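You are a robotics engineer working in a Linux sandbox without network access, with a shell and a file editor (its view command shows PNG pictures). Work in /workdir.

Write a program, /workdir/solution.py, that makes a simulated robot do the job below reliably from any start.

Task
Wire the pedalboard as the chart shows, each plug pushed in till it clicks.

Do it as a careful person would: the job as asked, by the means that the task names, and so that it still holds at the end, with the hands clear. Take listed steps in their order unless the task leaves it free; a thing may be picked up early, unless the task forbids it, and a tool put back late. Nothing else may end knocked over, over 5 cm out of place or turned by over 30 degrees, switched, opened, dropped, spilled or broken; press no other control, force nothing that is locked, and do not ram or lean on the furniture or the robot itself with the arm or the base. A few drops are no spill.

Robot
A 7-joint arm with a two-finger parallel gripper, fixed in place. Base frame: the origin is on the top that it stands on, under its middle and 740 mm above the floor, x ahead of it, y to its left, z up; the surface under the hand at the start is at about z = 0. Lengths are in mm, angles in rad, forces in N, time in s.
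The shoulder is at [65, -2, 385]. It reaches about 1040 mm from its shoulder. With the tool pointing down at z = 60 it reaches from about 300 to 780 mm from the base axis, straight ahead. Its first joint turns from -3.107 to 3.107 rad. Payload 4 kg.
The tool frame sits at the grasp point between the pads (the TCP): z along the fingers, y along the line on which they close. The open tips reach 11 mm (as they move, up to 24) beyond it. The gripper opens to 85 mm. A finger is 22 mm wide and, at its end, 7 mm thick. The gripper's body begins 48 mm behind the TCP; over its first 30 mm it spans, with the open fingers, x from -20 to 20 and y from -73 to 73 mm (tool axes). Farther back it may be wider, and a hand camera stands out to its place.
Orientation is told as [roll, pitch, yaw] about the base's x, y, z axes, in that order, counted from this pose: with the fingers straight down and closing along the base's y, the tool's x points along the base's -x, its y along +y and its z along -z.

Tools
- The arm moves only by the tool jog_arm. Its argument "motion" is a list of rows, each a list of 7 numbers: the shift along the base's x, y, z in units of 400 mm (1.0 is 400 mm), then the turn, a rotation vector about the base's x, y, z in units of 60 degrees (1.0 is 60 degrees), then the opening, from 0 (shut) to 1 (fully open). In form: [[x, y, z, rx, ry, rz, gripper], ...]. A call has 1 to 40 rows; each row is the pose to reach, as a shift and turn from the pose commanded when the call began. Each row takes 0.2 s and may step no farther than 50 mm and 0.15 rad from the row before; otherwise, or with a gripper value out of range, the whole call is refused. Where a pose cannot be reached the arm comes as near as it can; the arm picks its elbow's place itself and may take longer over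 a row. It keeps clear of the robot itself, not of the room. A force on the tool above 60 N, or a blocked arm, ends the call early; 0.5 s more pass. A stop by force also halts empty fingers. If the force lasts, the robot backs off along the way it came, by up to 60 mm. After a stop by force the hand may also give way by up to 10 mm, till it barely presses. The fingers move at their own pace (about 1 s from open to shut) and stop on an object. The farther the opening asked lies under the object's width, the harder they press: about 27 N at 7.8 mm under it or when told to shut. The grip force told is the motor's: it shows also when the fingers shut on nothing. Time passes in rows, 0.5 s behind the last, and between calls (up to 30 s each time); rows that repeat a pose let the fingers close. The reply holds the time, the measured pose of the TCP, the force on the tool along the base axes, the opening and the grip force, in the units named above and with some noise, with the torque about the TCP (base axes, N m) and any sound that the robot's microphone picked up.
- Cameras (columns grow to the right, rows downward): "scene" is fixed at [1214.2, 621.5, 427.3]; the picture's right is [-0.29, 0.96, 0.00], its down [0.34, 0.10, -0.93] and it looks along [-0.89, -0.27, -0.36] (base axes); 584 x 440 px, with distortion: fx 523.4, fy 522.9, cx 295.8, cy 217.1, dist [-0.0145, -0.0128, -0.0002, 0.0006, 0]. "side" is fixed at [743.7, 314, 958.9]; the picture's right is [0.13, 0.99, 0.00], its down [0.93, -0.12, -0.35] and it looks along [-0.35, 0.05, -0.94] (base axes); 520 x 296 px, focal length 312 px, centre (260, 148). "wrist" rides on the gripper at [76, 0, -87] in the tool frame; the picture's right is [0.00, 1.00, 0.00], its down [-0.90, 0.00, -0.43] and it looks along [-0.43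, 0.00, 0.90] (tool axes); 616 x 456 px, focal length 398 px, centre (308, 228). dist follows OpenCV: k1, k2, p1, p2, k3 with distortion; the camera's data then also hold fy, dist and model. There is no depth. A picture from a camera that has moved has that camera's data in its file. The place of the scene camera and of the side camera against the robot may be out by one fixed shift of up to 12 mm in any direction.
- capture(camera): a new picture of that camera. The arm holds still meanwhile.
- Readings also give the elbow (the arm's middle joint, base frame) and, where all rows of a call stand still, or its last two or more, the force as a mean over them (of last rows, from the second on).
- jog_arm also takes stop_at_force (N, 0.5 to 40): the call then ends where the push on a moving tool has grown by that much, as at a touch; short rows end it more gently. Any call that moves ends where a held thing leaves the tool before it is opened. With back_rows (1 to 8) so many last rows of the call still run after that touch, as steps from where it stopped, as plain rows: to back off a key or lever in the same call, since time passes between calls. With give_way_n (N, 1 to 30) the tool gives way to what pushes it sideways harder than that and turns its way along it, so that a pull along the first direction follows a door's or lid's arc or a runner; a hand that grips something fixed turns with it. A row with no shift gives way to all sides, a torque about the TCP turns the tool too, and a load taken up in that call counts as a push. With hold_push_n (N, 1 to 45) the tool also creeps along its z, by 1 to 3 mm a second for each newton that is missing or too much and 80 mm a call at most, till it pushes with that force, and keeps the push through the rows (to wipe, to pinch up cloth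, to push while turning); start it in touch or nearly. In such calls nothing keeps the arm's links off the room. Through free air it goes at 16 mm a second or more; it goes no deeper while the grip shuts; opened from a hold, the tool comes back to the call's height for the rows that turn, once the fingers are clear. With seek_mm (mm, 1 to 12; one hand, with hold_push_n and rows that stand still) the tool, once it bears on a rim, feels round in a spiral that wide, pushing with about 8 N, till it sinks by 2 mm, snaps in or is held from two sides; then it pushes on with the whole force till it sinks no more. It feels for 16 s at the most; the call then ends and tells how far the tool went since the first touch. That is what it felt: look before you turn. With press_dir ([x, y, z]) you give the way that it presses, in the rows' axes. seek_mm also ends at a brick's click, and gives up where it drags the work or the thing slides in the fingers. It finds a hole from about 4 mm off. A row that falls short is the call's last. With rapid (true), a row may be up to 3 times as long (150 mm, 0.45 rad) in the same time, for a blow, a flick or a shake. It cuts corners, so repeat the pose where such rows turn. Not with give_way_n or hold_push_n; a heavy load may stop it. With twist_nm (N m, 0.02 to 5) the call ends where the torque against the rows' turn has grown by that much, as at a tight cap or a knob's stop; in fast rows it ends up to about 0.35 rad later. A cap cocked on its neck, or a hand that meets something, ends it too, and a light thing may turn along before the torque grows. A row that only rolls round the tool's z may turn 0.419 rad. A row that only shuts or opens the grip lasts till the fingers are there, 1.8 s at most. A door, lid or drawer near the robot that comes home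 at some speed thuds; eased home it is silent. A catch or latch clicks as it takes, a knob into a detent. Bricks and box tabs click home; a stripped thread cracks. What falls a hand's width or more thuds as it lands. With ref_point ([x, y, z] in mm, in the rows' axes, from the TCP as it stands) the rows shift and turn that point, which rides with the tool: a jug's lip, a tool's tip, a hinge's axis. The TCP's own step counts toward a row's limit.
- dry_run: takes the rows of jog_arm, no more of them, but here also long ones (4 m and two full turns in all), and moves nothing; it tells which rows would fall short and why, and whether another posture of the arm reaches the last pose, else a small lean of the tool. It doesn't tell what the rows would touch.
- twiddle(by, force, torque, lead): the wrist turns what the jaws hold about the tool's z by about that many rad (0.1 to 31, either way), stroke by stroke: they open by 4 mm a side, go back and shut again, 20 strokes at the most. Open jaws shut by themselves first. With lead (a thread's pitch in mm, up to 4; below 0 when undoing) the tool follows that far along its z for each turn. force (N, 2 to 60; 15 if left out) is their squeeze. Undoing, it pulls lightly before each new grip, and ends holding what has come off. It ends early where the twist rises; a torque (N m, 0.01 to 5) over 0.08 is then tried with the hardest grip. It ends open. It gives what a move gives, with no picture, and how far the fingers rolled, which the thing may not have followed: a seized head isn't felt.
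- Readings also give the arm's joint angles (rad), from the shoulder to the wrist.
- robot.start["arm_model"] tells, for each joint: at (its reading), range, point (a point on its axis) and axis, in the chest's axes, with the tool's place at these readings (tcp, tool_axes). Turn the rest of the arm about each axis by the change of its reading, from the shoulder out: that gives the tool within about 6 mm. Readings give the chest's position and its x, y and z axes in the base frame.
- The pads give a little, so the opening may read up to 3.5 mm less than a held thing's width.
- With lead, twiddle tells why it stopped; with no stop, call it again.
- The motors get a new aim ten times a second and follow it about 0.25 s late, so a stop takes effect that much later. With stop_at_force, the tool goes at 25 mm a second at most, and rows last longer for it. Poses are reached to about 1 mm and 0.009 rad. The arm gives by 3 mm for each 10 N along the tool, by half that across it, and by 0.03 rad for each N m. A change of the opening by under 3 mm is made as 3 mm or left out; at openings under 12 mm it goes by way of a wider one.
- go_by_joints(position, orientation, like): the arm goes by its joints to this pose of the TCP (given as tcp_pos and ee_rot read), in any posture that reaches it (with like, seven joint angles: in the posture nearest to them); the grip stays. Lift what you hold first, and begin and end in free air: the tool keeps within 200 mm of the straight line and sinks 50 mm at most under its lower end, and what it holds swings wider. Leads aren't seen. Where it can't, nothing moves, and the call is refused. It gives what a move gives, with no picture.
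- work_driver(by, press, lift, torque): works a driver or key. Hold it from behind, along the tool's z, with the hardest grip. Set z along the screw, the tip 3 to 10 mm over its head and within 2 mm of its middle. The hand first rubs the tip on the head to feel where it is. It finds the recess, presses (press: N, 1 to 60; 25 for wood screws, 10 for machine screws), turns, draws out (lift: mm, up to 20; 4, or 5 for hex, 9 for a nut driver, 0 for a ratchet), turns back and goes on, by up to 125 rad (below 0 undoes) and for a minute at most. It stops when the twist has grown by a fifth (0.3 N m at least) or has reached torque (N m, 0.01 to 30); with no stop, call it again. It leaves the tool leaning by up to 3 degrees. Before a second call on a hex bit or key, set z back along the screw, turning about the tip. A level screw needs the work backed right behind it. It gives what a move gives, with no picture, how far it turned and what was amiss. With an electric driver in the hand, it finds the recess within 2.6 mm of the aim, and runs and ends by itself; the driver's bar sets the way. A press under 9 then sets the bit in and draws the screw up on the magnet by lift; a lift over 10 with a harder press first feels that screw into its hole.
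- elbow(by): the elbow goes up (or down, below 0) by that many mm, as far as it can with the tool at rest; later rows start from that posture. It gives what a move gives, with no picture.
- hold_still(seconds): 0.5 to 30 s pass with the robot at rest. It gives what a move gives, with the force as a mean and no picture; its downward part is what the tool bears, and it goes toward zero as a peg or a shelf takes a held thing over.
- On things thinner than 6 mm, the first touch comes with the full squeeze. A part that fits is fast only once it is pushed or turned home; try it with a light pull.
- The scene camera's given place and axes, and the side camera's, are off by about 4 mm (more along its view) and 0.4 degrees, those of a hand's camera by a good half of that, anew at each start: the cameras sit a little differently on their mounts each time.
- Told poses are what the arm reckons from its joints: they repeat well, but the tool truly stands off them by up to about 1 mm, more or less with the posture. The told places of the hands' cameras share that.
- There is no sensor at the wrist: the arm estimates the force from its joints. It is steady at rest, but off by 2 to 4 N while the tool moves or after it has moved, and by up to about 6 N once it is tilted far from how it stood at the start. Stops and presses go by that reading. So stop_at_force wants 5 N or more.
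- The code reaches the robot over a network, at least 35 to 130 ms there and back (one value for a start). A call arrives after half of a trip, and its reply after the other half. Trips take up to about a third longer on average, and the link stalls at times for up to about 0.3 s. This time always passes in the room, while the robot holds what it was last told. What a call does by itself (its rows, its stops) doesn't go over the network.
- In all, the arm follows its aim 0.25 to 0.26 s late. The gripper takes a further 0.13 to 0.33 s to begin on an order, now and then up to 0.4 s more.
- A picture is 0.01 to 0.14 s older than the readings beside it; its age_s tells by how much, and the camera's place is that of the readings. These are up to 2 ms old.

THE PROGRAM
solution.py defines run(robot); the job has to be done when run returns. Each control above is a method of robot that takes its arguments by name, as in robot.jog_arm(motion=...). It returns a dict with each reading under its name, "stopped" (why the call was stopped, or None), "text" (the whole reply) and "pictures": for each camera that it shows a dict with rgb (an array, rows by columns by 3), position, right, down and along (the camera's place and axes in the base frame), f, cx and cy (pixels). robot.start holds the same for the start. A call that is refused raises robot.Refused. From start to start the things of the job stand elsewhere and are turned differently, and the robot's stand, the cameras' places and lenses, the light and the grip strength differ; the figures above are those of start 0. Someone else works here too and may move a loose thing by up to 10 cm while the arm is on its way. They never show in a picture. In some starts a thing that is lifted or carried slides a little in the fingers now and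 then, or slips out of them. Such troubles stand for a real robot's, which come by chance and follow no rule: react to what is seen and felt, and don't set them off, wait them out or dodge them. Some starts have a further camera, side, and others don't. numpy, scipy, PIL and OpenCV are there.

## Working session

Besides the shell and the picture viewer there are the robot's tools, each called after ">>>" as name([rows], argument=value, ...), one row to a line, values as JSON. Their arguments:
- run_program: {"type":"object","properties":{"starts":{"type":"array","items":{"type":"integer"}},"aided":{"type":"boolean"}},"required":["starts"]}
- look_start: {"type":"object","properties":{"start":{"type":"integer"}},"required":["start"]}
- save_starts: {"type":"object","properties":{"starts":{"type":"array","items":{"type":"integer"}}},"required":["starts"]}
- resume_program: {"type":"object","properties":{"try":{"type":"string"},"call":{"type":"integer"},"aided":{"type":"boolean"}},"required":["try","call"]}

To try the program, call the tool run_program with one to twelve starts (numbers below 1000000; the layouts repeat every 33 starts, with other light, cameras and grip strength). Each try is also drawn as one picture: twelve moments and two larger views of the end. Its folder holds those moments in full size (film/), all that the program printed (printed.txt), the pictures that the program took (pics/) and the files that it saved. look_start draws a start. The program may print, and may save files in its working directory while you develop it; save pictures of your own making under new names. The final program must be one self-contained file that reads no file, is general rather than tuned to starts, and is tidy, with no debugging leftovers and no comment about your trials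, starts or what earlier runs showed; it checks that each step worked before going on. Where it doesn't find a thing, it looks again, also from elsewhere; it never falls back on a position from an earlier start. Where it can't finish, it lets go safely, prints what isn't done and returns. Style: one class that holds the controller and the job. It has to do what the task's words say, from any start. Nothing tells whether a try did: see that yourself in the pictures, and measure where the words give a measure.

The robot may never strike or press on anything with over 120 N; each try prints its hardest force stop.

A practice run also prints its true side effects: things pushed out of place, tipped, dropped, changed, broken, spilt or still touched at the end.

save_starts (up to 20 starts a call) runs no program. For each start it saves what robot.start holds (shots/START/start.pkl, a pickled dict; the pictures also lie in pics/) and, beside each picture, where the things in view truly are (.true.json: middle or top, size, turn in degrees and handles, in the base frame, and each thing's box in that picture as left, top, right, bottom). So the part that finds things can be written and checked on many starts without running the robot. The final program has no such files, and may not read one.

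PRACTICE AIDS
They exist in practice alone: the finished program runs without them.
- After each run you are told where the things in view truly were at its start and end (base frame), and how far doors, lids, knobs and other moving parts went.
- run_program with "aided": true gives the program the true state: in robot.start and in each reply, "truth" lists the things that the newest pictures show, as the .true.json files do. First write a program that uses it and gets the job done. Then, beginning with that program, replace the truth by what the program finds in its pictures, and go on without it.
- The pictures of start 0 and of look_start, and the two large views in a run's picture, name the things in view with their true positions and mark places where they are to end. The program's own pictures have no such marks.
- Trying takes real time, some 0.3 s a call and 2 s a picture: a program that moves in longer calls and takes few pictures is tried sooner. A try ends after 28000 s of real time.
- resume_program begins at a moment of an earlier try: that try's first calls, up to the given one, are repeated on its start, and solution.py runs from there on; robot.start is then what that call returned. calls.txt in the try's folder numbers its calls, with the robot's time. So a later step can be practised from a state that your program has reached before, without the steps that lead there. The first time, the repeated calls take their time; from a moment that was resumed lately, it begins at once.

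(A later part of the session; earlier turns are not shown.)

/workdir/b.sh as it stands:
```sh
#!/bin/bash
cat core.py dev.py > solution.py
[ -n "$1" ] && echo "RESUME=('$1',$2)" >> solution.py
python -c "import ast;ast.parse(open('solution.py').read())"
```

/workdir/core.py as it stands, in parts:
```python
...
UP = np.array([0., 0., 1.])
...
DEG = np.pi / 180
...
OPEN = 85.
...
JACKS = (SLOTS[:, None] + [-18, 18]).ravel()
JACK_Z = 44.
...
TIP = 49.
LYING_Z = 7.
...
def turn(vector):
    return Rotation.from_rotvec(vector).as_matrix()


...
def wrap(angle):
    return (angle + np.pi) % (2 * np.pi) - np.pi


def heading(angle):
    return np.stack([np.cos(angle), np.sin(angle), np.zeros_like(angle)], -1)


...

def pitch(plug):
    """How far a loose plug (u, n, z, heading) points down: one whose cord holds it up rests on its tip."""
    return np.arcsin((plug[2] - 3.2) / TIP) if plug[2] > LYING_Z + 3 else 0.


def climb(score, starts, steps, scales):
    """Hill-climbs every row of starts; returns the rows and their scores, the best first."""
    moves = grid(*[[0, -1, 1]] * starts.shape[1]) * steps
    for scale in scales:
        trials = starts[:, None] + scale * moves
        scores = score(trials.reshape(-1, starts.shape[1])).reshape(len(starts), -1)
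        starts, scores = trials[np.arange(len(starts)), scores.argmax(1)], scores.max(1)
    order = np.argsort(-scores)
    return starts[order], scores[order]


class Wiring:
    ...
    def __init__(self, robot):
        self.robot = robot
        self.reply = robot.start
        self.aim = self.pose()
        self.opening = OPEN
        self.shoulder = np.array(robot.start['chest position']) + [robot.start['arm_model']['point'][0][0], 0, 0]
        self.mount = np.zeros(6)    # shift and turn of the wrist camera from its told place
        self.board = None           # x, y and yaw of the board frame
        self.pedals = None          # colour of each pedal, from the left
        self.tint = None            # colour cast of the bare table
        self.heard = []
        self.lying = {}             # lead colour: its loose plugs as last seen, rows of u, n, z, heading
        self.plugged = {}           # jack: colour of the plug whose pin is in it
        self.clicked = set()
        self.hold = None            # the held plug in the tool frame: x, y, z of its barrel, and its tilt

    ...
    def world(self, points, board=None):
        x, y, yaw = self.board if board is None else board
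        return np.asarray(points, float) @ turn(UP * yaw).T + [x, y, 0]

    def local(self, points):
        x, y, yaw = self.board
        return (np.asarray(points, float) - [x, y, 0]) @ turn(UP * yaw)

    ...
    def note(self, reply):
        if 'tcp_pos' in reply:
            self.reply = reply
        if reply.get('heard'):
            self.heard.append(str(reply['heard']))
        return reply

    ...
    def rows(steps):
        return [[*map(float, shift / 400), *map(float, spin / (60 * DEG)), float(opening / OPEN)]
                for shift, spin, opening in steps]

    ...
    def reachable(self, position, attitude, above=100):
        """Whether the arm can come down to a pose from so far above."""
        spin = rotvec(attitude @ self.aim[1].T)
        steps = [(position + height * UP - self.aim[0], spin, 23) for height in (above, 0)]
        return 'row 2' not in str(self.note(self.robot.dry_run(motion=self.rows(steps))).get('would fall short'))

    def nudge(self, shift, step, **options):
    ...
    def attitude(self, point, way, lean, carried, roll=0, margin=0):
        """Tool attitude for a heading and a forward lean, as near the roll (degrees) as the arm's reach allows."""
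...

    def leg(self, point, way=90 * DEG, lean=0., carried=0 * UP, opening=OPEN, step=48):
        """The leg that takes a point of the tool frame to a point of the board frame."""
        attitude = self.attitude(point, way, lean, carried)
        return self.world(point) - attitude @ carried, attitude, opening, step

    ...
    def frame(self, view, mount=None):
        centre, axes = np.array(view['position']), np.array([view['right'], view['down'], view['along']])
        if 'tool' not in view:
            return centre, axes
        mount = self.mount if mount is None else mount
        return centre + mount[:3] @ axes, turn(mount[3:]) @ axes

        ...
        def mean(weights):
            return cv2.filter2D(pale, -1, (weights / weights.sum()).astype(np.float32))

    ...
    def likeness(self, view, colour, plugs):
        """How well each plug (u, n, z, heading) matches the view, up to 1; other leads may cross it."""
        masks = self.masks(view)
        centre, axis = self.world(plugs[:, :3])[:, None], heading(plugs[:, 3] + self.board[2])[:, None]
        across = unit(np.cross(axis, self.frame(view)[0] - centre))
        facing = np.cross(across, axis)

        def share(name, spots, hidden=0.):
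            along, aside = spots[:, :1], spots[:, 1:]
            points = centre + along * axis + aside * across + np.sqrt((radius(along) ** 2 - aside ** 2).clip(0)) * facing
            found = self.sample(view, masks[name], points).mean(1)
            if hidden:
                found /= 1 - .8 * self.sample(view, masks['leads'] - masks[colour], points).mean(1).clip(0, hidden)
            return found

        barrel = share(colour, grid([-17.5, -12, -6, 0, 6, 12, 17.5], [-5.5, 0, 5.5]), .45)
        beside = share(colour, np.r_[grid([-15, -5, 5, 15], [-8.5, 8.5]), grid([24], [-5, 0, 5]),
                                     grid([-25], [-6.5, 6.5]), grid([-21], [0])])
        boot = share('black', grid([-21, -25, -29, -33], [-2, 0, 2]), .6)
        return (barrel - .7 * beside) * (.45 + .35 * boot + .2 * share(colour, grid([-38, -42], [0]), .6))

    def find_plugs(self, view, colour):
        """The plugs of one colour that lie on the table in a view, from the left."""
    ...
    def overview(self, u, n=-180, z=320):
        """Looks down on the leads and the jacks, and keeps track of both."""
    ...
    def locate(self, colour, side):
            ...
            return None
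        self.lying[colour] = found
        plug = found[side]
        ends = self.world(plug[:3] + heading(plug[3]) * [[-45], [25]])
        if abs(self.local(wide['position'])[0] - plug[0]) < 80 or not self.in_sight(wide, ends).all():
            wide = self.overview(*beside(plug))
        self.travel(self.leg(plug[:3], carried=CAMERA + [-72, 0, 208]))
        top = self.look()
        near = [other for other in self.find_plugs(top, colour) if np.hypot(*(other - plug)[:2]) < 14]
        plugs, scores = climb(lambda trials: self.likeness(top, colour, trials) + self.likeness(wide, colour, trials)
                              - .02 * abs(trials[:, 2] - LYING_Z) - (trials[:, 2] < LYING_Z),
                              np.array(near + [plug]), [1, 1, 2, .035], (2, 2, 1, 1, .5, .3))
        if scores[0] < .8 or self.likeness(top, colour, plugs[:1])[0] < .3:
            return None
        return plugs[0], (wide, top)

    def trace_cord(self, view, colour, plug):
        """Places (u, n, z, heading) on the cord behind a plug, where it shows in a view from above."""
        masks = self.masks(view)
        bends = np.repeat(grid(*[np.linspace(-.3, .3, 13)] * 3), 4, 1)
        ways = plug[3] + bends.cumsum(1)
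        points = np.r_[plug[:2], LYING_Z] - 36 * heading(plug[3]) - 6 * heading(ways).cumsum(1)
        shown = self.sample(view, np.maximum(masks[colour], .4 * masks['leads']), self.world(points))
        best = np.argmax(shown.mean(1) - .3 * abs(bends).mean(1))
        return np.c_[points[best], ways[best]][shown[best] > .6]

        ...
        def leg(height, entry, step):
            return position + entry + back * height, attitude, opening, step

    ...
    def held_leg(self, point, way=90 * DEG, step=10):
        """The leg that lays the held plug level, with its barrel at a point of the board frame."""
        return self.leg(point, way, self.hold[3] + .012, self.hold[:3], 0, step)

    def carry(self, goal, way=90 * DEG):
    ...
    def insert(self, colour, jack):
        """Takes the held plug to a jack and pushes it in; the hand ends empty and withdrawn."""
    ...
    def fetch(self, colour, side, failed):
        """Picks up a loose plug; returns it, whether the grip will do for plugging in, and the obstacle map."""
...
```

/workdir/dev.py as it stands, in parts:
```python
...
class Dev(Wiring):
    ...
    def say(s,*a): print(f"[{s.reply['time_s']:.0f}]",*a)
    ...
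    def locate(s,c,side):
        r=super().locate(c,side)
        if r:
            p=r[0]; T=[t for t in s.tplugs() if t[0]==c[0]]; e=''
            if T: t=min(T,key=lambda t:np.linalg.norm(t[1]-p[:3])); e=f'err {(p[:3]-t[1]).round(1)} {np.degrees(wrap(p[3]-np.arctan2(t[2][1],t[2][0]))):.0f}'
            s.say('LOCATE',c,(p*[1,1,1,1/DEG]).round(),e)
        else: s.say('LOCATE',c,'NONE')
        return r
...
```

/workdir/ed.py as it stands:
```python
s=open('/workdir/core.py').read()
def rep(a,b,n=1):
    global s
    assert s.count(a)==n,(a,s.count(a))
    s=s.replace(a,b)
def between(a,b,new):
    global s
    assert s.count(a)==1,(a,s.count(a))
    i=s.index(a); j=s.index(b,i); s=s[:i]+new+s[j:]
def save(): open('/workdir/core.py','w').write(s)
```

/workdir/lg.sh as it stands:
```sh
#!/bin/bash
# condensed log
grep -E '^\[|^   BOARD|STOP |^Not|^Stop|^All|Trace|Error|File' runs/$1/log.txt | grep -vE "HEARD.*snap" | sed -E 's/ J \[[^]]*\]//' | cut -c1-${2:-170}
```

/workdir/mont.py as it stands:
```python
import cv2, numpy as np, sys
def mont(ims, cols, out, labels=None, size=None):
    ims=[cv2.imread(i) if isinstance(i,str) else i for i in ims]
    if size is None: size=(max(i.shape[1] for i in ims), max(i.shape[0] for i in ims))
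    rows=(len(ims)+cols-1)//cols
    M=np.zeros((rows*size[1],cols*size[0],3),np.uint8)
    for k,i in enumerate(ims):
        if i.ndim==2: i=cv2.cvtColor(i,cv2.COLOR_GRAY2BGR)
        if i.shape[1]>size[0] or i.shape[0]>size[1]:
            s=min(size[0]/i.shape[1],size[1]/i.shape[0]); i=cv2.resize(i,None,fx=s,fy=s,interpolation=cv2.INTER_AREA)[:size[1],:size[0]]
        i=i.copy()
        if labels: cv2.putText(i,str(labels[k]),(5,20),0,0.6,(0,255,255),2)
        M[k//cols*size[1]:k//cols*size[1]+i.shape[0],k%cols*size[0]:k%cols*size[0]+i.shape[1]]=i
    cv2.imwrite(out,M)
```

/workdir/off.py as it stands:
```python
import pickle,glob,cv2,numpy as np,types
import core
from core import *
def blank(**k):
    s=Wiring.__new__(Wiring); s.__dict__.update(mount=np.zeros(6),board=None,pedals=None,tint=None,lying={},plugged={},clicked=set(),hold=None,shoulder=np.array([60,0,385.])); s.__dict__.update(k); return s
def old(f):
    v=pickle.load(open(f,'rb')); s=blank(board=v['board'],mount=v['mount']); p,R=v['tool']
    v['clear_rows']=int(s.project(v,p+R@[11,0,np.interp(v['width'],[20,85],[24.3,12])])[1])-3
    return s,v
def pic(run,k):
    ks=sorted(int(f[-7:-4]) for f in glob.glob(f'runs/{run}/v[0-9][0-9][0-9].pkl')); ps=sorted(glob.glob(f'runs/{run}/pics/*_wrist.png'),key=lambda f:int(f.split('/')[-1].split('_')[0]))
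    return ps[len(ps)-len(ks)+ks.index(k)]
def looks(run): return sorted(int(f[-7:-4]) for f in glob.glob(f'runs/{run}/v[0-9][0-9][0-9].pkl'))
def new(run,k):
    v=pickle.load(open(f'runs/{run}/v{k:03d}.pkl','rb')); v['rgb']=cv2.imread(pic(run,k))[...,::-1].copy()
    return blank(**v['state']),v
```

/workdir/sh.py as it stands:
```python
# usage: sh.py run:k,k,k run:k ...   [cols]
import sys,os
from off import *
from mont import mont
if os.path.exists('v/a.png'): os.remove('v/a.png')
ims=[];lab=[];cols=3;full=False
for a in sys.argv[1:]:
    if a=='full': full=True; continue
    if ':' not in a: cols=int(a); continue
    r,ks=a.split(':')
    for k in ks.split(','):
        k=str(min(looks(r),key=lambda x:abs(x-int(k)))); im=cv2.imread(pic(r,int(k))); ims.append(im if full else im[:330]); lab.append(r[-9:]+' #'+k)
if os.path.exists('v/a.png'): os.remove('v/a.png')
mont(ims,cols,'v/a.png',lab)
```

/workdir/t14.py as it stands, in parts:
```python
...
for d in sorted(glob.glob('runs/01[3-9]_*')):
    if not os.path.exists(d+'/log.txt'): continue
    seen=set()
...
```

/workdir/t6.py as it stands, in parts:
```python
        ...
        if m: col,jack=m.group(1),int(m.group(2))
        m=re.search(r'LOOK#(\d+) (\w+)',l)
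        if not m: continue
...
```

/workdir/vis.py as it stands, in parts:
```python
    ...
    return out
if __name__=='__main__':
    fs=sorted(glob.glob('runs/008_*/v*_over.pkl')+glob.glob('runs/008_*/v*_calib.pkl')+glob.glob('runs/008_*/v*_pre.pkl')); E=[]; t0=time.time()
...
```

```bash
cd /workdir && python - <<'E'
from ed import *
between('def pitch(plug):','def climb(','''def pointing(plugs):
    """The axes of plugs, each given as u, n, z, heading and, if it slopes, its pitch below the level."""
    pitch = plugs[..., 4:].sum(-1, keepdims=True)
    return heading(plugs[..., 3]) * np.cos(pitch) - UP * np.sin(pitch)


''')
rep('''        return 'row 2' not in str(self.note(self.robot.dry_run(motion=self.rows(steps))).get('would fall short'))
''','''        short_rows = str(self.note(self.robot.dry_run(motion=self.rows(steps))).get('would fall short')).split('(')[0]
        return '2' not in short_rows
''')
rep('''        attitude = self.attitude(point, way, lean, carried)
        return self.world(point)''','''        attitude = self.attitude(point, way, lean, carried, margin=np.interp(point[2], [32, 40], [low_margin, 0]))
        return self.world(point)''')
rep('''    def leg(self, point, way=90 * DEG, lean=0., carried=0 * UP, opening=OPEN, step=48):''','''    def leg(self, point, way=90 * DEG, lean=0., carried=0 * UP, opening=OPEN, step=48, low_margin=0):''')
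rep('''self.hold[:3], 0, step)
''','''self.hold[:3], 0, step, 40)
''')
rep('''        """How well each plug (u, n, z, heading) matches the view, up to 1; other leads may cross it."""
        masks = self.masks(view)
        centre, axis = self.world(plugs[:, :3])[:, None], heading(plugs[:, 3] + self.board[2])[:, None]
''','''        """How well each of the plugs matches the view, up to 1; other leads may cross it."""
        masks = self.masks(view)
        centre, axis = self.world(plugs[:, :3])[:, None], pointing(plugs)[:, None] @ turn(UP * self.board[2]).T
''')
between('''        near = [other for other in self.find_plugs(top''','''    def trace_cord''','''        plug = self.triangulate(colour, plug, wide, top)
        return None if plug is None else (plug, (wide, top))

    def triangulate(self, colour, plug, wide, top):
        """Fits a plug seen in the wide view to both views; it may rest on cords. None if they don't agree."""
        def score(trials):
            height, pitch = trials[:, 2], trials[:, 4]
            sunk = (height < LYING_Z) | (height - TIP * np.sin(pitch) < 1) | (height + 35 * np.sin(pitch) < 1)
            return (self.likeness(top, colour, trials) + self.likeness(wide, colour, trials)
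                    - np.minimum(.02 * (height - LYING_Z), .12) - .15 * abs(pitch) - sunk)

        ray = np.r_[self.local(self.frame(wide)[0]) - plug[:3], 0]
        starts = [other for other in self.find_plugs(top, colour) if np.hypot(*(other - plug)[:2]) < 14]
        starts += [plug + ray * height / ray[2] for height in range(0, 57, 7)]
        plugs, scores = climb(score, np.insert(starts, 4, 0, 1), [1, 1, 2, .035, .05], (2, 2, 2, 1, 1, .5, .3))
        return plugs[0] if scores[0] > .8 and self.likeness(top, colour, plugs[:1])[0] > .3 else None

''')
save()
E
grep -n "pitch\|plug\[3\]\|other - plug\|spot\[3\]" core.py
cat > t15.py <<'E'
# triangulate vs truth
from off import *
import sys,re,os
from multiprocessing import Pool
np.set_printoptions(suppress=True,linewidth=200,precision=1)
def tplugs(s,truth):
    out=[]
    for x in truth or []:
        if 'plug' in x['name']:
            tl=(x['tilt']-90)*DEG; d=heading(np.array((x['yaw']+90)*DEG)); sg=np.sign(d@heading(s.board[2]+np.pi/2)) or 1; d=d*sg*np.cos(tl)+UP*np.sin(tl)
            out.append((x['name'][0],np.array(x['centre']),d@turn(UP*s.board[2])))
    return out
def job(a):
    run,kw,kt,col,old=a; _,w=new(run,kw); s,t=new(run,kt)
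    cam=s.local(t['position']); P=s.lying.get(col,[])
    if not len(P): return None
    plug=min(P,key=lambda p:abs(p[0]-cam[0])); p=s.triangulate(col,plug[:4],w,t)
    T=[(s.local(c),d) for n,c,d in tplugs(s,t['truth']) if n==col[0]]
    if not T: return None
    c,d=min(T,key=lambda x:np.linalg.norm(x[0][:2]-plug[:2]))
    if p is None: return run,kt,col,None,c,d,old
    if d@pointing(p)<0: d=-d
    return run,kt,col,p,c-7*d,d,old
if __name__=='__main__':
    J=[]
    for g in sys.argv[1:]:
        for r in sorted(glob.glob('runs/'+g)):
            L=open(r+'/log.txt').read().split('\n'); ks=[]; n=0
            for l in L:
                m=re.search(r'LOOK#(\d+) (\w+)',l)
                if m: ks.append((int(m.group(1)),m.group(2)))
                m=re.search(r'LOCATE (\w+) (.*)',l)
                if m and ks[-1][1]=='locate':
                    n+='NONE' in l
                    if n<4 or 'NONE' not in l: J.append((r[5:],ks[-2][0],ks[-1][0],m.group(1),m.group(2)))
    with Pool(os.cpu_count()) as p: R=[r for r in p.map(job,J) if r]
    E=[]
    for run,kt,col,p,c,d,old in R:
        tp=-np.degrees(np.arcsin(d[2]))
        if p is None: print(run,kt,col,'NONE true',c,tp.round(),'| old',old); continue
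        e=p[:3]-c; ep=np.degrees(p[4])-tp; eh=np.degrees(wrap(p[3]-np.arctan2(d[1],d[0]))); E.append([*e,eh,ep])
        if abs(e).max()>2.5 or abs(ep)>5 or c[2]>10.5: print(run,kt,col,'est z %.1f pitch %.0f'%(p[2],np.degrees(p[4])),'true z %.1f pitch %.0f'%(c[2],tp),'err',e,'%.0f'%eh,'| old',re.sub(' +',' ',old))
    E=np.array(E); print(len(E),E.mean(0),E.std(0))
E
nproc; OMP_NUM_THREADS=1 python t15.py '021_*' '020_*' '018_*'
```

```text
88:    """The axes of plugs, each given as u, n, z, heading and, if it slopes, its pitch below the level."""
89:    pitch = plugs[..., 4:].sum(-1, keepdims=True)
90:    return heading(plugs[..., 3]) * np.cos(pitch) - UP * np.sin(pitch)
611:        ends = self.world(plug[:3] + heading(plug[3]) * [[-45], [25]])
622:            height, pitch = trials[:, 2], trials[:, 4]
623:            sunk = (height < LYING_Z) | (height - TIP * np.sin(pitch) < 1) | (height + 35 * np.sin(pitch) < 1)
625:                    - np.minimum(.02 * (height - LYING_Z), .12) - .15 * abs(pitch) - sunk)
628:        starts = [other for other in self.find_plugs(top, colour) if np.hypot(*(other - plug)[:2]) < 14]
637:        ways = plug[3] + bends.cumsum(1)
638:        points = np.r_[plug[:2], LYING_Z] - 36 * heading(plug[3]) - 6 * heading(ways).cumsum(1)
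745:            axis = heading(plug[3])
757:                  if np.hypot(*(other - plug)[:2]) > 13]
771:        axis = np.r_[heading(plug[3]) * np.cos(pitch(plug)) - UP * np.sin(pitch(plug)), 0]
776:            attitude = self.attitude(spot[:3], spot[3], lean - pitch(plug), 21 * UP, roll, margin)
793:            grips.append(dict(cost=cost, place=place, axis=heading(self.board[2] + spot[3]), stance=(lean, roll, margin),
824:        axis = heading(plug[3])
830:            goal = position - length * heading(self.board[2] + plug[3]) + 3 * UP
853:                axis = (heading(self.board[2] + plug[3]) - UP * np.tan(pitch(plug))) @ reached_attitude
889:                  self.held_leg([plug[0] - 70, min(plug[1], -90), 250], plug[3]), stop_at_force=7)
2
021_start200 176 white est z 9.6 pitch -1 true z 7.0 pitch -0 err [ 0.6 -1.2  2.6] -1 | old [111. -86. 9. 58.] err [ 0.6 -1.2 2.4] -2
021_start201 238 white est z 8.4 pitch 1 true z 7.0 pitch -0 err [ 0.3 -2.5  1.4] -2 | old [145. -88. 9. 48.] err [ 0.3 -2.5 2. ] -2
021_start202 107 blue est z 12.4 pitch 12 true z 12.5 pitch 12 err [-0.3 -0.9 -0.1] 0 | old [-84. -84. 13. 102.] err [-0.4 0.1 0.5] -2
021_start202 254 red NONE true [-15.4 -76.9  45. ] -13.0 | old NONE
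021_start202 262 red est z 44.0 pitch -15 true z 43.4 pitch -13 err [-0.8 -1.   0.6] -2 | old NONE
021_start202 270 red est z 42.0 pitch -11 true z 43.4 pitch -13 err [-1.8 -0.8 -1.4] -1 | old NONE
021_start203 171 white est z 9.6 pitch 0 true z 7.0 pitch -0 err [ 2.1 -1.2  2.6] -1 | old [ 108. -123. 10. 82.] err [ 2.1 -1.4 3. ] -1
021_start203 192 white est z 7.0 pitch 4 true z 7.0 pitch -0 err [ 2.6 -0.6  0. ] 1 | old [ 135. -130. 7. 18.] err [ 1.9 -0.9 0. ] -0
021_start203 305 red est z 7.0 pitch 4 true z 10.0 pitch 8 err [ 1.3  0.3 -3. ] -3 | old [-180. -159. 7. 166.] err [ 1.1 0.3 -3. ] -3
021_start204 51 yellow est z 7.0 pitch -9 true z 7.0 pitch -0 err [-2.6 -0.3  0. ] -1 | old [-171. -70. 7. 83.] err [-2.4 -1.1 0. ] -0
021_start204 151 white est z 8.4 pitch 1 true z 7.0 pitch -0 err [-0.8 -3.1  1.4] -2 | old [ 170. -106. 8. 38.] err [-1. -3.2 1.4] -2
021_start204 210 green est z 8.0 pitch 1 true z 7.0 pitch -0 err [-3.6 -2.6  1. ] -0 | old [ 262. -138. 8. 29.] err [-3.8 -2.8 1. ] -0
021_start204 242 green est z 7.6 pitch 0 true z 7.0 pitch -0 err [-2.4 -2.9  0.6] -0 | old [191. -54. 7. 58.] err [-2.3 -2.7 0. ] -0
021_start205 137 white est z 20.6 pitch 17 true z 18.3 pitch 19 err [ 1.3 -0.6  2.3] 4 | old [-93. -55. 7. 124.] err [ 0.2 5.7 -11.3] 10
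021_start205 289 red est z 7.0 pitch -1 true z 8.6 pitch 5 err [ 0.5  0.4 -1.6] -0 | old [-156. -143. 7. 162.] err [ 0.5 0.2 -1.6] -0
021_start207 177 white est z 10.0 pitch -1 true z 7.0 pitch -0 err [ 1.  -1.9  3. ] -0 | old [ 93. -132. 10. 78.] err [ 1.2 -1.8 3. ] -1
021_start207 244 green est z 7.6 pitch 5 true z 7.0 pitch -0 err [ 0.6 -0.9  0.6] -2 | old [ 183. -146. 8. 89.] err [ 0.6 -0.9 0.6] -1
021_start207 332 red est z 7.0 pitch 6 true z 10.0 pitch 8 err [ 0.5 -0.1 -3. ] -4 | old [-184. -158. 8. 164.] err [ 0.5 -0.3 -2.4] -3
021_start207 357 blue est z 44.0 pitch -3 true z 44.0 pitch -0 err [0.8 0.  0. ] 1 | old NONE
021_start207 361 blue est z 42.4 pitch -3 true z 44.0 pitch -0 err [ 0.7  0.3 -1.6] 1 | old NONE
021_start209 24 red est z 7.0 pitch 0 true z 7.0 pitch -0 err [-2.8 -0.3  0. ] 0 | old [-189. -68. 7. 69.] err [-2.5 -0.3 0. ] -0
021_start209 247 green est z 7.0 pitch 4 true z 7.0 pitch -0 err [-2.9 -0.8  0. ] 1 | old [285. -74. 7. 40.] err [-2.6 -0.8 0. ] -0
021_start209 288 red est z 7.4 pitch 7 true z 10.0 pitch 8 err [-2.6 -0.9 -2.6] -6 | old [-187. -159. 7. 165.] err [-2.5 -0.8 -2.6] -5
021_start210 18 red est z 7.0 pitch -5 true z 7.0 pitch -0 err [-2.3 -1.4  0. ] -2 | old [-198. -114. 7. 62.] err [-2.3 -1.4 0. ] -0
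021_start210 149 white est z 8.0 pitch 1 true z 7.0 pitch -0 err [-1.1 -2.6  1. ] -1 | old [166. -96. 8. 42.] err [-1.1 -2.6 1. ] -1
021_start210 236 green est z 7.0 pitch 1 true z 7.0 pitch -0 err [-2.6 -2.2  0. ] 0 | old [ 266. -126. 7. 32.] err [-2.6 -2.2 0. ] 0
021_start210 280 red est z 8.4 pitch 8 true z 10.0 pitch 8 err [-2.6 -2.2 -1.6] -3 | old [-177. -162. 9. 163.] err [-2.8 -2.1 -1. ] -1
021_start220 173 white est z 7.0 pitch 5 true z 7.0 pitch -0 err [-0.5 -1.9  0. ] -1 | old [ 106. -108. 7. 49.] err [-0.6 -1.9 0.4] -1
021_start220 262 red est z 7.4 pitch 6 true z 10.0 pitch 8 err [-1.5 -0.6 -2.6] -3 | old [-195. -156. 8. 166.] err [-1.3 -0.8 -2. ] -2
021_start228 143 white est z 9.6 pitch 0 true z 7.0 pitch -0 err [ 0.  -1.8  2.6] -1 | old [ 47. -131. 10. 92.] err [-0. -1.8 2.6] -1
021_start228 163 white est z 13.4 pitch 1 true z 7.0 pitch -0 err [-0.1 -3.8  6.4] -2 | old [ 103. -113. 13. 47.] err [-0.2 -3.9 6. ] -2
021_start228 200 green est z 7.0 pitch 1 true z 7.0 pitch -0 err [ 0.7 -2.5  0. ] -1 | old [ 176. -158. 7. 90.] err [ 0.7 -2.5 0. ] -1
021_start228 258 green est z 7.0 pitch 1 true z 7.0 pitch -0 err [-0.7 -2.7  0. ] 0 | old [190. -68. 7. 61.] err [-0.4 -2.4 0. ] 0
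021_start228 311 red est z 7.0 pitch 6 true z 10.0 pitch 8 err [ 0.3 -1.3 -3. ] -4 | old [-186. -154. 8. 163.] err [-0.5 -1.2 -2. ] -3
020_start103389 202 red est z 7.0 pitch 7 true z 10.0 pitch 8 err [-1.3 -1.3 -3. ] -5 | old [-182. -158. 9. 165.] err [-1.8 -1.3 -1. ] -3
020_start10447 241 red est z 7.0 pitch 1 true z 10.0 pitch 8 err [-1.3  0.3 -3. ] -5 | old [-184. -164. 7. 166.] err [-1.3 0.3 -3. ] -5
020_start31109 205 red est z 7.0 pitch 3 true z 10.0 pitch 8 err [-0.4 -0.4 -3. ] -0 | old [-184. -158. 7. 164.] err [-0.4 -0.3 -3. ] 0
020_start51770 245 red est z 7.0 pitch 4 true z 10.1 pitch 9 err [-2.1  0.2 -3.1] -3 | old [-185. -154. 7. 164.] err [-2.1 0.1 -3.1] -3
020_start62102 242 red est z 7.0 pitch 5 true z 10.0 pitch 8 err [-0.9  0.5 -3. ] -2 | old [-183. -160. 7. 166.] err [-1. 0.6 -3. ] -1
020_start72433 76 yellow est z 7.6 pitch -4 true z 8.5 pitch 4 err [-1.3  0.6 -0.9] -1 | old [ -85. -104. 8. 13.] err [-1. 0.6 -0.9] -0
020_start82739 75 blue est z 7.0 pitch 1 true z 7.0 pitch -0 err [ 0.1 -2.5  0. ] -0 | old [ 1. -112. 7. 91.] err [ 0.2 -2.5 0. ] -0
020_start82739 136 white est z 7.0 pitch 1 true z 7.0 pitch -0 err [ 0.5 -2.6  0. ] -1 | old [ 150. -108. 7. 42.] err [ 0.6 -2.5 0.4] -1
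020_start82739 156 green est z 7.0 pitch 6 true z 7.0 pitch -0 err [ 0.2 -2.4  0. ] -3 | old [ 223. -112. 7. 94.] err [ 0.4 -2.2 0. ] -1
020_start82739 178 green est z 7.0 pitch 1 true z 7.0 pitch -0 err [-1.6 -2.7  0. ] -0 | old [ 262. -102. 7. 39.] err [-1.4 -2.5 0. ] -0
020_start82739 192 green est z 7.0 pitch 2 true z 7.0 pitch -0 err [-0.7 -3.   0. ] -1 | old [ 264. -101. 7. 35.] err [-0.7 -3. 0. ] -1
020_start82739 209 green est z 7.0 pitch -1 true z 7.0 pitch -0 err [-0.8 -2.8  0. ] -1 | old [158. -94. 7. 56.] err [-1. -3.1 0. ] -1
020_start93065 40 yellow est z 7.0 pitch -5 true z 7.0 pitch -0 err [-0.  -0.3  0. ] -1 | old [ -69. -102. 7. 50.] err [-0.1 -0.6 0. ] 0
020_start93065 200 red est z 7.0 pitch -6 true z 7.0 pitch -0 err [ 0.3 -1.   0. ] -1 | old [-204. -95. 7. 61.] err [-0.3 -1.2 0. ] 1
020_start93065 223 red est z 7.0 pitch 1 true z 10.1 pitch 9 err [-0.6 -1.1 -3.1] -5 | old [-184. -153. 8. 164.] err [-0.6 -1.2 -2.5] -5
018_start1 248 red est z 7.0 pitch 1 true z 9.9 pitch 7 err [-1.   0.7 -2.9] -2 | old [-174. -174. 7. 168.] err [-1. 0.7 -2.9] -2
018_start11 77 yellow est z 7.0 pitch -8 true z 7.0 pitch -0 err [-0.5 -0.3  0. ] -2 | old [ -12. -121. 7. 36.] err [-0.5 -0.3 0. ] 0
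018_start12 35 red est z 7.0 pitch -6 true z 7.0 pitch -0 err [-0.3 -0.4  0. ] -2 | old [-156. -137. 7. 62.] err [-0.2 -0.8 0. ] -1
018_start13 158 green est z 8.0 pitch 1 true z 7.0 pitch -0 err [-1.7 -3.1  1. ] -1 | old [ 206. -101. 8. 50.] err [-1.4 -2.8 1. ] -1
018_start13 202 red est z 7.0 pitch 7 true z 9.9 pitch 7 err [-1.   0.  -2.9] -3 | old [-170. -173. 7. 163.] err [-0.8 0.3 -2.9] -0
018_start15 110 blue est z 7.0 pitch -9 true z 7.0 pitch -0 err [1.3 0.7 0. ] -3 | old [ 45. -98. 7. 51.] err [0.7 0.4 0. ] 1
018_start15 149 white est z 10.6 pitch 2 true z 7.0 pitch -0 err [ 0.3 -2.1  3.6] -2 | old [131. -83. 10. 52.] err [ 1.2 -1.2 3. ] -2
018_start2 124 white est z 10.0 pitch -1 true z 7.0 pitch -0 err [-0.2 -0.6  3. ] -1 | old [110. -78. 10. 60.] err [-0.1 -0.7 2.6] -2
018_start30 216 green est z 7.0 pitch 2 true z 7.0 pitch -0 err [-0.9 -2.7  0. ] 0 | old [192. -66. 7. 59.] err [-0.4 -2.2 0. ] -0
018_start4 219 red est z 7.4 pitch 7 true z 10.0 pitch 8 err [-0.2 -0.9 -2.6] -3 | old [-170. -177. 7. 170.] err [ 0.6 -1.2 -3. ] -2
460 [-0.3 -0.7  0.1 -0.6 -0. ] [0.9 0.8 0.9 1.2 1.9]
```

```bash
cd /workdir && python - <<'E'
from ed import *
rep('''        plug = self.triangulate(colour, plug, wide, top)
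        return None if plug is None else (plug, (wide, top))
''','''        plug = self.triangulate(colour, plug, wide, top)
        if plug is None:
            return None
        jack = int(np.argmin(abs(JACKS - plug[0])))
        if np.hypot(plug[0] - JACKS[jack], plug[2] - JACK_Z) < 5 and plug[1] > 4 - TIP and abs(plug[3] - np.pi / 2) < .2:
            self.plugged[jack] = colour
            return None
        return plug, (wide, top)
''')
rep('''        return plugs[0] if scores[0] > .8 and self.likeness(top, colour, plugs[:1])[0] > .3 else None
''','''        if scores[0] < .8 or self.likeness(top, colour, plugs[:1])[0] < .3:
            return None
        return plugs[0] * [1, 1, 1, 1, plugs[0, 2] > LYING_Z + 3]
''')
rep('''        """Places (u, n, z, heading) on the cord behind a plug, where it shows in a view from above."""''','''        """Places (u, n, z, heading, pitch) on the cord behind a plug, where it shows in a view from above."""''')
rep('''        return np.c_[points[best], ways[best]][shown[best] > .6]''','''        return np.c_[points[best], ways[best], 0 * ways[best]][shown[best] > .6]''')
rep('''            axis = heading(plug[3])
            ring''','''            axis = pointing(plug)
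            ring''')
rep('''np.hypot(*(other - plug)[:2]) > 13]''','''np.hypot(*(other[:2] - plug[:2])) > 13]''')
rep('''        axis = np.r_[heading(plug[3]) * np.cos(pitch(plug)) - UP * np.sin(pitch(plug)), 0]
''','''        axis = np.r_[pointing(plug), 0, 0]
''')
rep('lean - pitch(plug)','lean - spot[4]')
rep('''                axis = (heading(self.board[2] + plug[3]) - UP * np.tan(pitch(plug))) @ reached_attitude
''','''                axis = turn(UP * self.board[2]) @ pointing(plug) @ reached_attitude
''')
save()
E
sed -i 's/(p\*\[1,1,1,1\/DEG\]).round(),e)/(p*[1,1,1,1\/DEG,1\/DEG]).round(),e)/' dev.py; grep -n "LOCATE" dev.py | cut -c1-150; python sh.py full 2 021_start202:252,254,260,262
```

```text
46:            s.say('LOCATE',c,(p*[1,1,1,1/DEG,1/DEG]).round(),e)
47:        else: s.say('LOCATE',c,'NONE')
```

View /workdir/v/a.png

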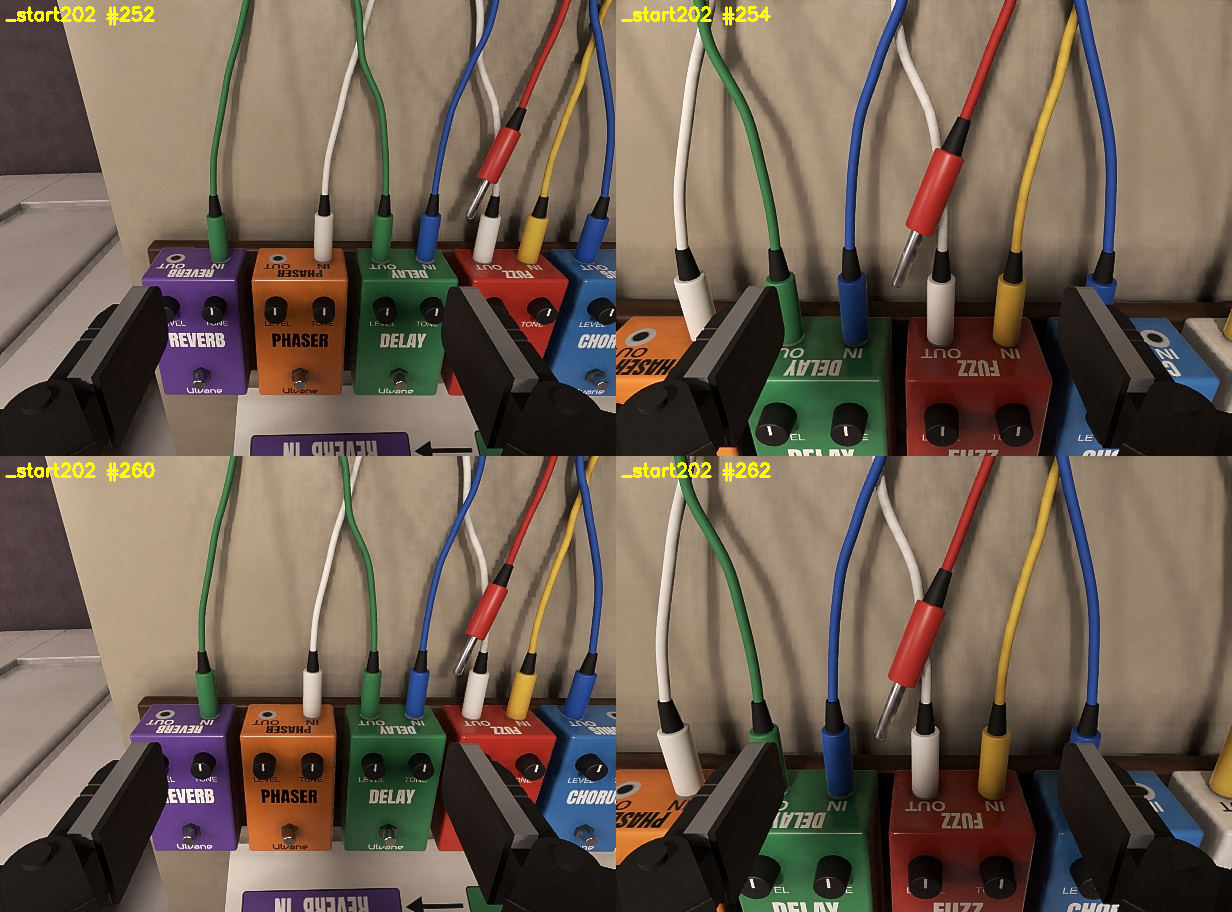

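```bash
cd /workdir && python - <<'E'
from ed import *
between('''        ray = np.r_[self.local(self.frame(wide)[0])''','''        plugs, scores = climb(score, np.insert(starts''','''        starts = []
        for view in (wide, top):
            near = [other for other in self.find_plugs(view, colour) if np.hypot(*(other - plug)[:2]) < 22]
            for other in sorted(near, key=lambda other: np.hypot(*(other - plug)[:2]))[:1] or [plug]:
                ray = np.r_[self.local(self.frame(view)[0]) - other[:3], 0]
                starts += [other + ray * height / ray[2] for height in range(0, 57, 7)]
''')
rep('''"""Fits a plug seen in the wide view to both views; it may rest on cords. None if they don't agree."""''','''"""Fits a plug's height and pitch too, since it may rest on cords; None if the two views don't agree."""''')
save()
E
OMP_NUM_THREADS=1 python t15.py '021_start20[257]' '020_start8*' '018_start1*' | grep -v "z 7.0 pitch -0 err\|true z 10.0"
python - <<'E'
from off import *
np.set_printoptions(suppress=True,precision=2)
for k in (250,252,254,256,258,260,262,264,266,268,270):
    if k not in looks('021_start202'): continue
    s,v=new('021_start202',k); P=s.find_plugs(v,'red'); print(k,v['who'],s.local(v['position']),[(p,s.likeness(v,'red',p[None])) for p in P])
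E
```

```text
021_start202 107 blue est z 12.0 pitch 12 true z 12.5 pitch 12 err [-0.4 -0.6 -0.5] -0 | old [-84. -84. 13. 102.] err [-0.4 0.1 0.5] -2
021_start202 254 red est z 40.0 pitch -10 true z 43.4 pitch -13 err [-2.2 -0.3 -3.4] -0 | old NONE
021_start202 262 red est z 43.0 pitch -13 true z 43.4 pitch -13 err [-1.3 -0.8 -0.4] -1 | old NONE
021_start202 270 red est z 42.0 pitch -11 true z 43.4 pitch -13 err [-1.7 -0.8 -1.4] -1 | old NONE
021_start205 137 white est z 21.0 pitch 17 true z 18.3 pitch 19 err [ 1.5 -0.9  2.7] 4 | old [-93. -55. 7. 124.] err [ 0.2 5.7 -11.3] 10
021_start207 357 blue est z 43.4 pitch -2 true z 44.0 pitch -0 err [ 0.6  0.2 -0.6] 1 | old NONE
021_start207 361 blue est z 42.4 pitch -3 true z 44.0 pitch -0 err [ 0.7  0.3 -1.6] 1 | old NONE
018_start1 248 red est z 7.0 pitch 0 true z 9.9 pitch 7 err [-1.   0.7 -2.9] -2 | old [-174. -174. 7. 168.] err [-1. 0.7 -2.9] -2
018_start13 202 red est z 7.0 pitch 0 true z 9.9 pitch 7 err [-1.   0.  -2.9] -3 | old [-170. -173. 7. 163.] err [-0.8 0.3 -2.9] -0
018_start16 240 red est z 7.4 pitch 0 true z 9.9 pitch 7 err [-0.  -0.8 -2.5] -4 | old [-173. -175. 7. 166.] err [ 0.4 -0.6 -2.9] -3
131 [-0.1 -0.8  0.1 -0.5 -0.3] [0.9 0.8 1.  1.  1.6]
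250 overview [ -83.23 -188.28  320.  ] [(array([-231.1 , -105.1 ,    7.  ,    2.28]), array([0.96], dtype=float32)), (array([-12.  , -76.  ,   7.  ,   1.18]), array([0.8], dtype=float32))]
252 overview [ 118.87 -160.27  320.9 ] [(array([-38.  , -78.4 ,   7.  ,   1.31]), array([0.77], dtype=float32))]
254 locate [ -11.75 -147.84  214.4 ] [(array([-22.9 , -76.5 ,   7.  ,   1.25]), array([0.67], dtype=float32))]
256 overview [ 118.42 -159.41  318.7 ] [(array([-36. , -75.4,   7. ,   1.3]), array([0.77], dtype=float32))]
258 overview [   0.08 -179.94  399.9 ] [(array([-230.6 , -106.1 ,    7.  ,    2.27]), array([0.89], dtype=float32)), (array([-20.4, -74.6,   7. ,   1.2]), array([0.78], dtype=float32))]
260 overview [ 110.46 -160.53  321.8 ] [(array([-36.8 , -78.  ,   7.  ,   1.29]), array([0.75], dtype=float32))]
262 locate [ -19.62 -146.42  215.  ] [(array([-21.1 , -76.8 ,   7.  ,   1.26]), array([0.66], dtype=float32)), (array([-14.1 , -54.  ,   7.  ,   5.04]), array([0.43], dtype=float32))]
264 overview [ 110.19 -159.21  319.6 ] [(array([-35.4, -78.4,   7. ,   1.3]), array([0.78], dtype=float32))]
266 overview [   0.11 -179.46  400.5 ] [(array([-231.1 , -106.  ,    7.  ,    2.29]), array([0.91], dtype=float32)), (array([-20.2 , -75.1 ,   7.  ,   1.19]), array([0.77], dtype=float32))]
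268 overview [ 109.44 -160.06  320.3 ] [(array([-37.4 , -78.4 ,   7.  ,   1.31]), array([0.77], dtype=float32))]
270 locate [ -20.79 -147.32  214.5 ] [(array([-20.5 , -76.5 ,   7.  ,   1.26]), array([0.67], dtype=float32))]
```

```bash
cd /workdir && sed -i 's/if np.hypot(\*(other - plug)\[:2\]) < 22\]/if np.hypot(*(other - plug)[:2]) < 35]/' core.py && ./b.sh 021_start202 250 && tail -2 solution.py && sed -n 248,252p runs/021_start202/calls.txt
```

```text
    print(len(d.clicked),'clicked')
RESUME=('021_start202',250)
248 436.6 s jog_arm
249 438.2 s jog_arm
250 438.3 s capture
251 441.1 s jog_arm
252 441.2 s capture
```

>>> resume_program(try="021_start202", call=250, aided=true)

```text
start 202: the program ran to its end; ended at 538 s after 52 calls; force stops 0; side effects: none; picture: runs/023_start202/film.png
truly, at the start (base frame, mm): red patch lead middle [320.0, -24.0, 3.0]; red patch plug middle [313.0, 116.0, 7.0], turned -7.0 degrees; red patch plug middle [361.0, 110.0, 7.0], turned -7.0 degrees; yellow patch lead middle [417.0, -20.0, 3.0]; yellow patch plug middle [397.0, 113.0, 7.0], turned -2.0 degrees; yellow patch plug middle [445.0, 111.0, 7.0], turned -2.0 degrees; blue patch lead middle [568.0, -11.0, 4.0]; blue patch plug middle [524.0, 119.0, 7.0], turned 9.0 degrees; blue patch plug middle [570.0, 124.0, 7.0], turned 10.0 degrees; white patch lead middle [613.0, -3.0, 4.0]; white patch plug middle [634.0, 129.0, 7.0], turned -17.0 degrees; white patch plug middle [672.0, 123.0, 7.0], turned -18.0 degrees; green patch lead middle [749.0, 0.0, 3.0]; green patch plug middle [728.0, 136.0, 7.0], turned -1.0 degrees; green patch plug middle [776.0, 135.0, 7.0], turned -1.0 degrees
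truly, at the end (base frame, mm): red patch lead middle [558.0, 89.0, 32.0]; red patch plug middle [421.0, 206.0, 44.0], turned -2.0 degrees; red patch plug middle [702.0, 196.0, 44.0], turned -3.0 degrees; yellow patch lead middle [435.0, 76.0, 22.0]; yellow patch plug middle [375.0, 206.0, 44.0], turned -2.0 degrees; yellow patch plug middle [502.0, 203.0, 44.0], turned -2.0 degrees; blue patch lead middle [516.0, 72.0, 24.0]; blue patch plug middle [457.0, 204.0, 44.0], turned -2.0 degrees; blue patch plug middle [584.0, 198.0, 44.0], turned -2.0 degrees; white patch lead middle [595.0, 69.0, 21.0]; white patch plug middle [539.0, 201.0, 44.0], turned -2.0 degrees; white patch plug middle [666.0, 196.0, 44.0], turned -2.0 degrees; green patch lead middle [680.0, 64.0, 23.0]; green patch plug middle [621.0, 198.0, 44.0], turned -2.0 degrees; green patch plug middle [748.0, 194.0, 44.0], turned -2.0 degrees; pedalboard middle [564.0, 284.0, 43.0], turned -2.0 degrees
10 clicked
```

```bash
cd /workdir; ./lg.sh 023_start202; cat chk.py | head -30
```

```text
[438] STEP red -1 9 real 0
[443] LOCATE red [-22. -83.  38.  68. -10.] err [-2.6  0.6 -5.4] -1
[443] PLAN (-3, 0, 0) cost 0.0 open 23 lean 20 roll -0 firm
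[457] SLIP OUT 41
[480] HELD 0.74 [-6.   1.4  9.6  5.8] moved [-2.7  1.4 -4.8 -4.3] tiperr [-2.1  0.7 -0.9]
[488] PUSH from 11 peak 17 click
[493] STEP red -1 2 real 263
[500] LOCATE red [-180. -156.   10.  164.    0.] err [-0.7 -1.4 -0.1] -5
[500] PLAN (1, 0, 0) cost 0.7 open 23 lean 10 roll 0 firm
[522] HELD 0.75 [ 1.9  1.1 14.9 19.6] moved [ 0.9  1.1 -1.5  9.2] tiperr [ 1.5 -0.3  0.1]
[529] PUSH from 11 peak 13 click
[538] END [1, 2, 3, 4, 5, 6, 7, 8, 9, 10] real 453
# seating check from the truth recorded with the last (inspection) looks
from off import *
import sys,os
for d in sorted(sum([glob.glob('runs/'+a) for a in sys.argv[1:]],[])):
    P={}
    for k in looks(d[5:])[-3:]:
        v=pickle.load(open(f'{d}/v{k:03d}.pkl','rb')); s=blank(**v['state'])
        B=[t for t in v['truth'] or [] if t['name']=='pedalboard']
        for t in v['truth'] or []:
            if 'plug' in t['name']:
                p=s.local(t['centre']); j=int(abs(JACKS-p[0]).argmin()); P[j]=(t['name'][0],p[1],p[2],p[0]-JACKS[j])
    n=np.array([p[1] for p in P.values()])
    print(d[5:],''.join(P[j][0] if j in P else '-' for j in range(12)),'n %.1f..%.1f'%(n.min(),n.max()),'z',{int(p[2]) for p in P.values()})
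```

```bash
cd /workdir && cat > /tmp/x.py <<'E'

class T(Dev):
    def wire(s,steps):
        global CORD_COST
        CORD_COST=-5
        for c in ('yellow','green'):
            s.say('CORDTEST',c); s.fetch(c,0,[]); s.overview(s.lying[c][0][0])
Dev=T
E
cat core.py dev.py /tmp/x.py > solution.py
```

```text
(no output)
```

>>> run_program(starts=[201,223], aided=true)

```text
start 201: the program ran to its end; ended at 135 s after 78 calls; force stops 0; side effects: none; picture: runs/024_start201/film.png
truly, at the start (base frame, mm): red patch lead middle [278.0, 189.0, 3.0]; red patch plug middle [181.0, 290.0, 7.0], turned 34.0 degrees; red patch plug middle [221.0, 317.0, 7.0], turned 34.0 degrees; yellow patch lead middle [372.0, 319.0, 5.0]; yellow patch plug middle [247.0, 372.0, 7.0], turned 57.0 degrees; yellow patch plug middle [276.0, 410.0, 7.0], turned 55.0 degrees; blue patch lead middle [422.0, 353.0, 4.0]; blue patch plug middle [320.0, 440.0, 7.0], turned 41.0 degrees; blue patch plug middle [355.0, 474.0, 7.0], turned 37.0 degrees; white patch lead middle [504.0, 426.0, 3.0]; white patch plug middle [399.0, 514.0, 7.0], turned 40.0 degrees; white patch plug middle [435.0, 544.0, 7.0], turned 40.0 degrees; green patch lead middle [599.0, 511.0, 3.0]; green patch plug middle [487.0, 592.0, 7.0], turned 44.0 degrees; green patch plug middle [522.0, 625.0, 7.0], turned 44.0 degrees; pedalboard middle [221.0, 550.0, 43.0], turned 45.0 degrees
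truly, at the end (base frame, mm): red patch lead middle [263.0, 171.0, 3.0]; red patch plug middle [146.0, 258.0, 7.0], turned 47.0 degrees; red patch plug middle [190.0, 282.0, 7.0], turned 45.0 degrees; yellow patch lead middle [394.0, 316.0, 4.0]; yellow patch plug middle [263.0, 328.0, 7.0], turned 71.0 degrees; yellow patch plug middle [281.0, 402.0, 7.0], turned 56.0 degrees; blue patch lead middle [429.0, 358.0, 4.0]; blue patch plug middle [322.0, 439.0, 7.0], turned 45.0 degrees; blue patch plug middle [355.0, 474.0, 7.0], turned 37.0 degrees; white patch lead middle [504.0, 426.0, 3.0]; white patch plug middle [399.0, 514.0, 7.0], turned 40.0 degrees; white patch plug middle [435.0, 544.0, 7.0], turned 40.0 degrees; green patch lead middle [638.0, 522.0, 3.0]; green patch plug middle [504.0, 535.0, 7.0], turned 68.0 degrees; green patch plug middle [526.0, 619.0, 7.0], turned 55.0 degrees; pedalboard middle [221.0, 550.0, 43.0], turned 45.0 degrees
0 clicked

start 223: the program ran to its end; ended at 144 s after 81 calls; force stops 0; side effects: none; picture: runs/024_start223/film.png
truly, at the start (base frame, mm): red patch lead middle [292.0, 164.0, 3.0]; red patch plug middle [198.0, 268.0, 7.0], turned 32.0 degrees; red patch plug middle [239.0, 293.0, 7.0], turned 32.0 degrees; yellow patch lead middle [339.0, 272.0, 3.0]; yellow patch plug middle [246.0, 369.0, 7.0], turned 34.0 degrees; yellow patch plug middle [286.0, 396.0, 7.0], turned 34.0 degrees; blue patch lead middle [440.0, 389.0, 3.0]; blue patch plug middle [316.0, 446.0, 7.0], turned 55.0 degrees; blue patch plug middle [343.0, 486.0, 7.0], turned 55.0 degrees; white patch lead middle [521.0, 435.0, 5.0]; white patch plug middle [406.0, 509.0, 7.0], turned 48.0 degrees;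 white patch plug middle [435.0, 541.0, 7.0], turned 47.0 degrees; green patch lead middle [562.0, 471.0, 3.0]; green patch plug middle [476.0, 578.0, 7.0], turned 29.0 degrees; green patch plug middle [518.0, 602.0, 7.0], turned 29.0 degrees; pedalboard middle [189.0, 519.0, 43.0], turned 45.0 degrees
truly, at the end (base frame, mm): red patch lead middle [254.0, 140.0, 3.0]; red patch plug middle [135.0, 205.0, 7.0], turned 50.0 degrees; red patch plug middle [158.0, 249.0, 7.0], turned 47.0 degrees; yellow patch lead middle [387.0, 270.0, 3.0]; yellow patch plug middle [265.0, 315.0, 7.0], turned 54.0 degrees; yellow patch plug middle [295.0, 379.0, 7.0], turned 47.0 degrees; blue patch lead middle [440.0, 389.0, 3.0]; blue patch plug middle [316.0, 446.0, 7.0], turned 55.0 degrees; blue patch plug middle [343.0, 486.0, 7.0], turned 55.0 degrees; white patch lead middle [521.0, 435.0, 3.0]; white patch plug middle [406.0, 509.0, 7.0], turned 48.0 degrees; white patch plug middle [436.0, 542.0, 7.0], turned 46.0 degrees; green patch lead middle [613.0, 465.0, 3.0]; green patch plug middle [495.0, 525.0, 7.0], turned 47.0 degrees; green patch plug middle [527.0, 583.0, 7.0], turned 42.0 degrees; pedalboard middle [189.0, 519.0, 43.0], turned 45.0 degrees
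0 clicked
```

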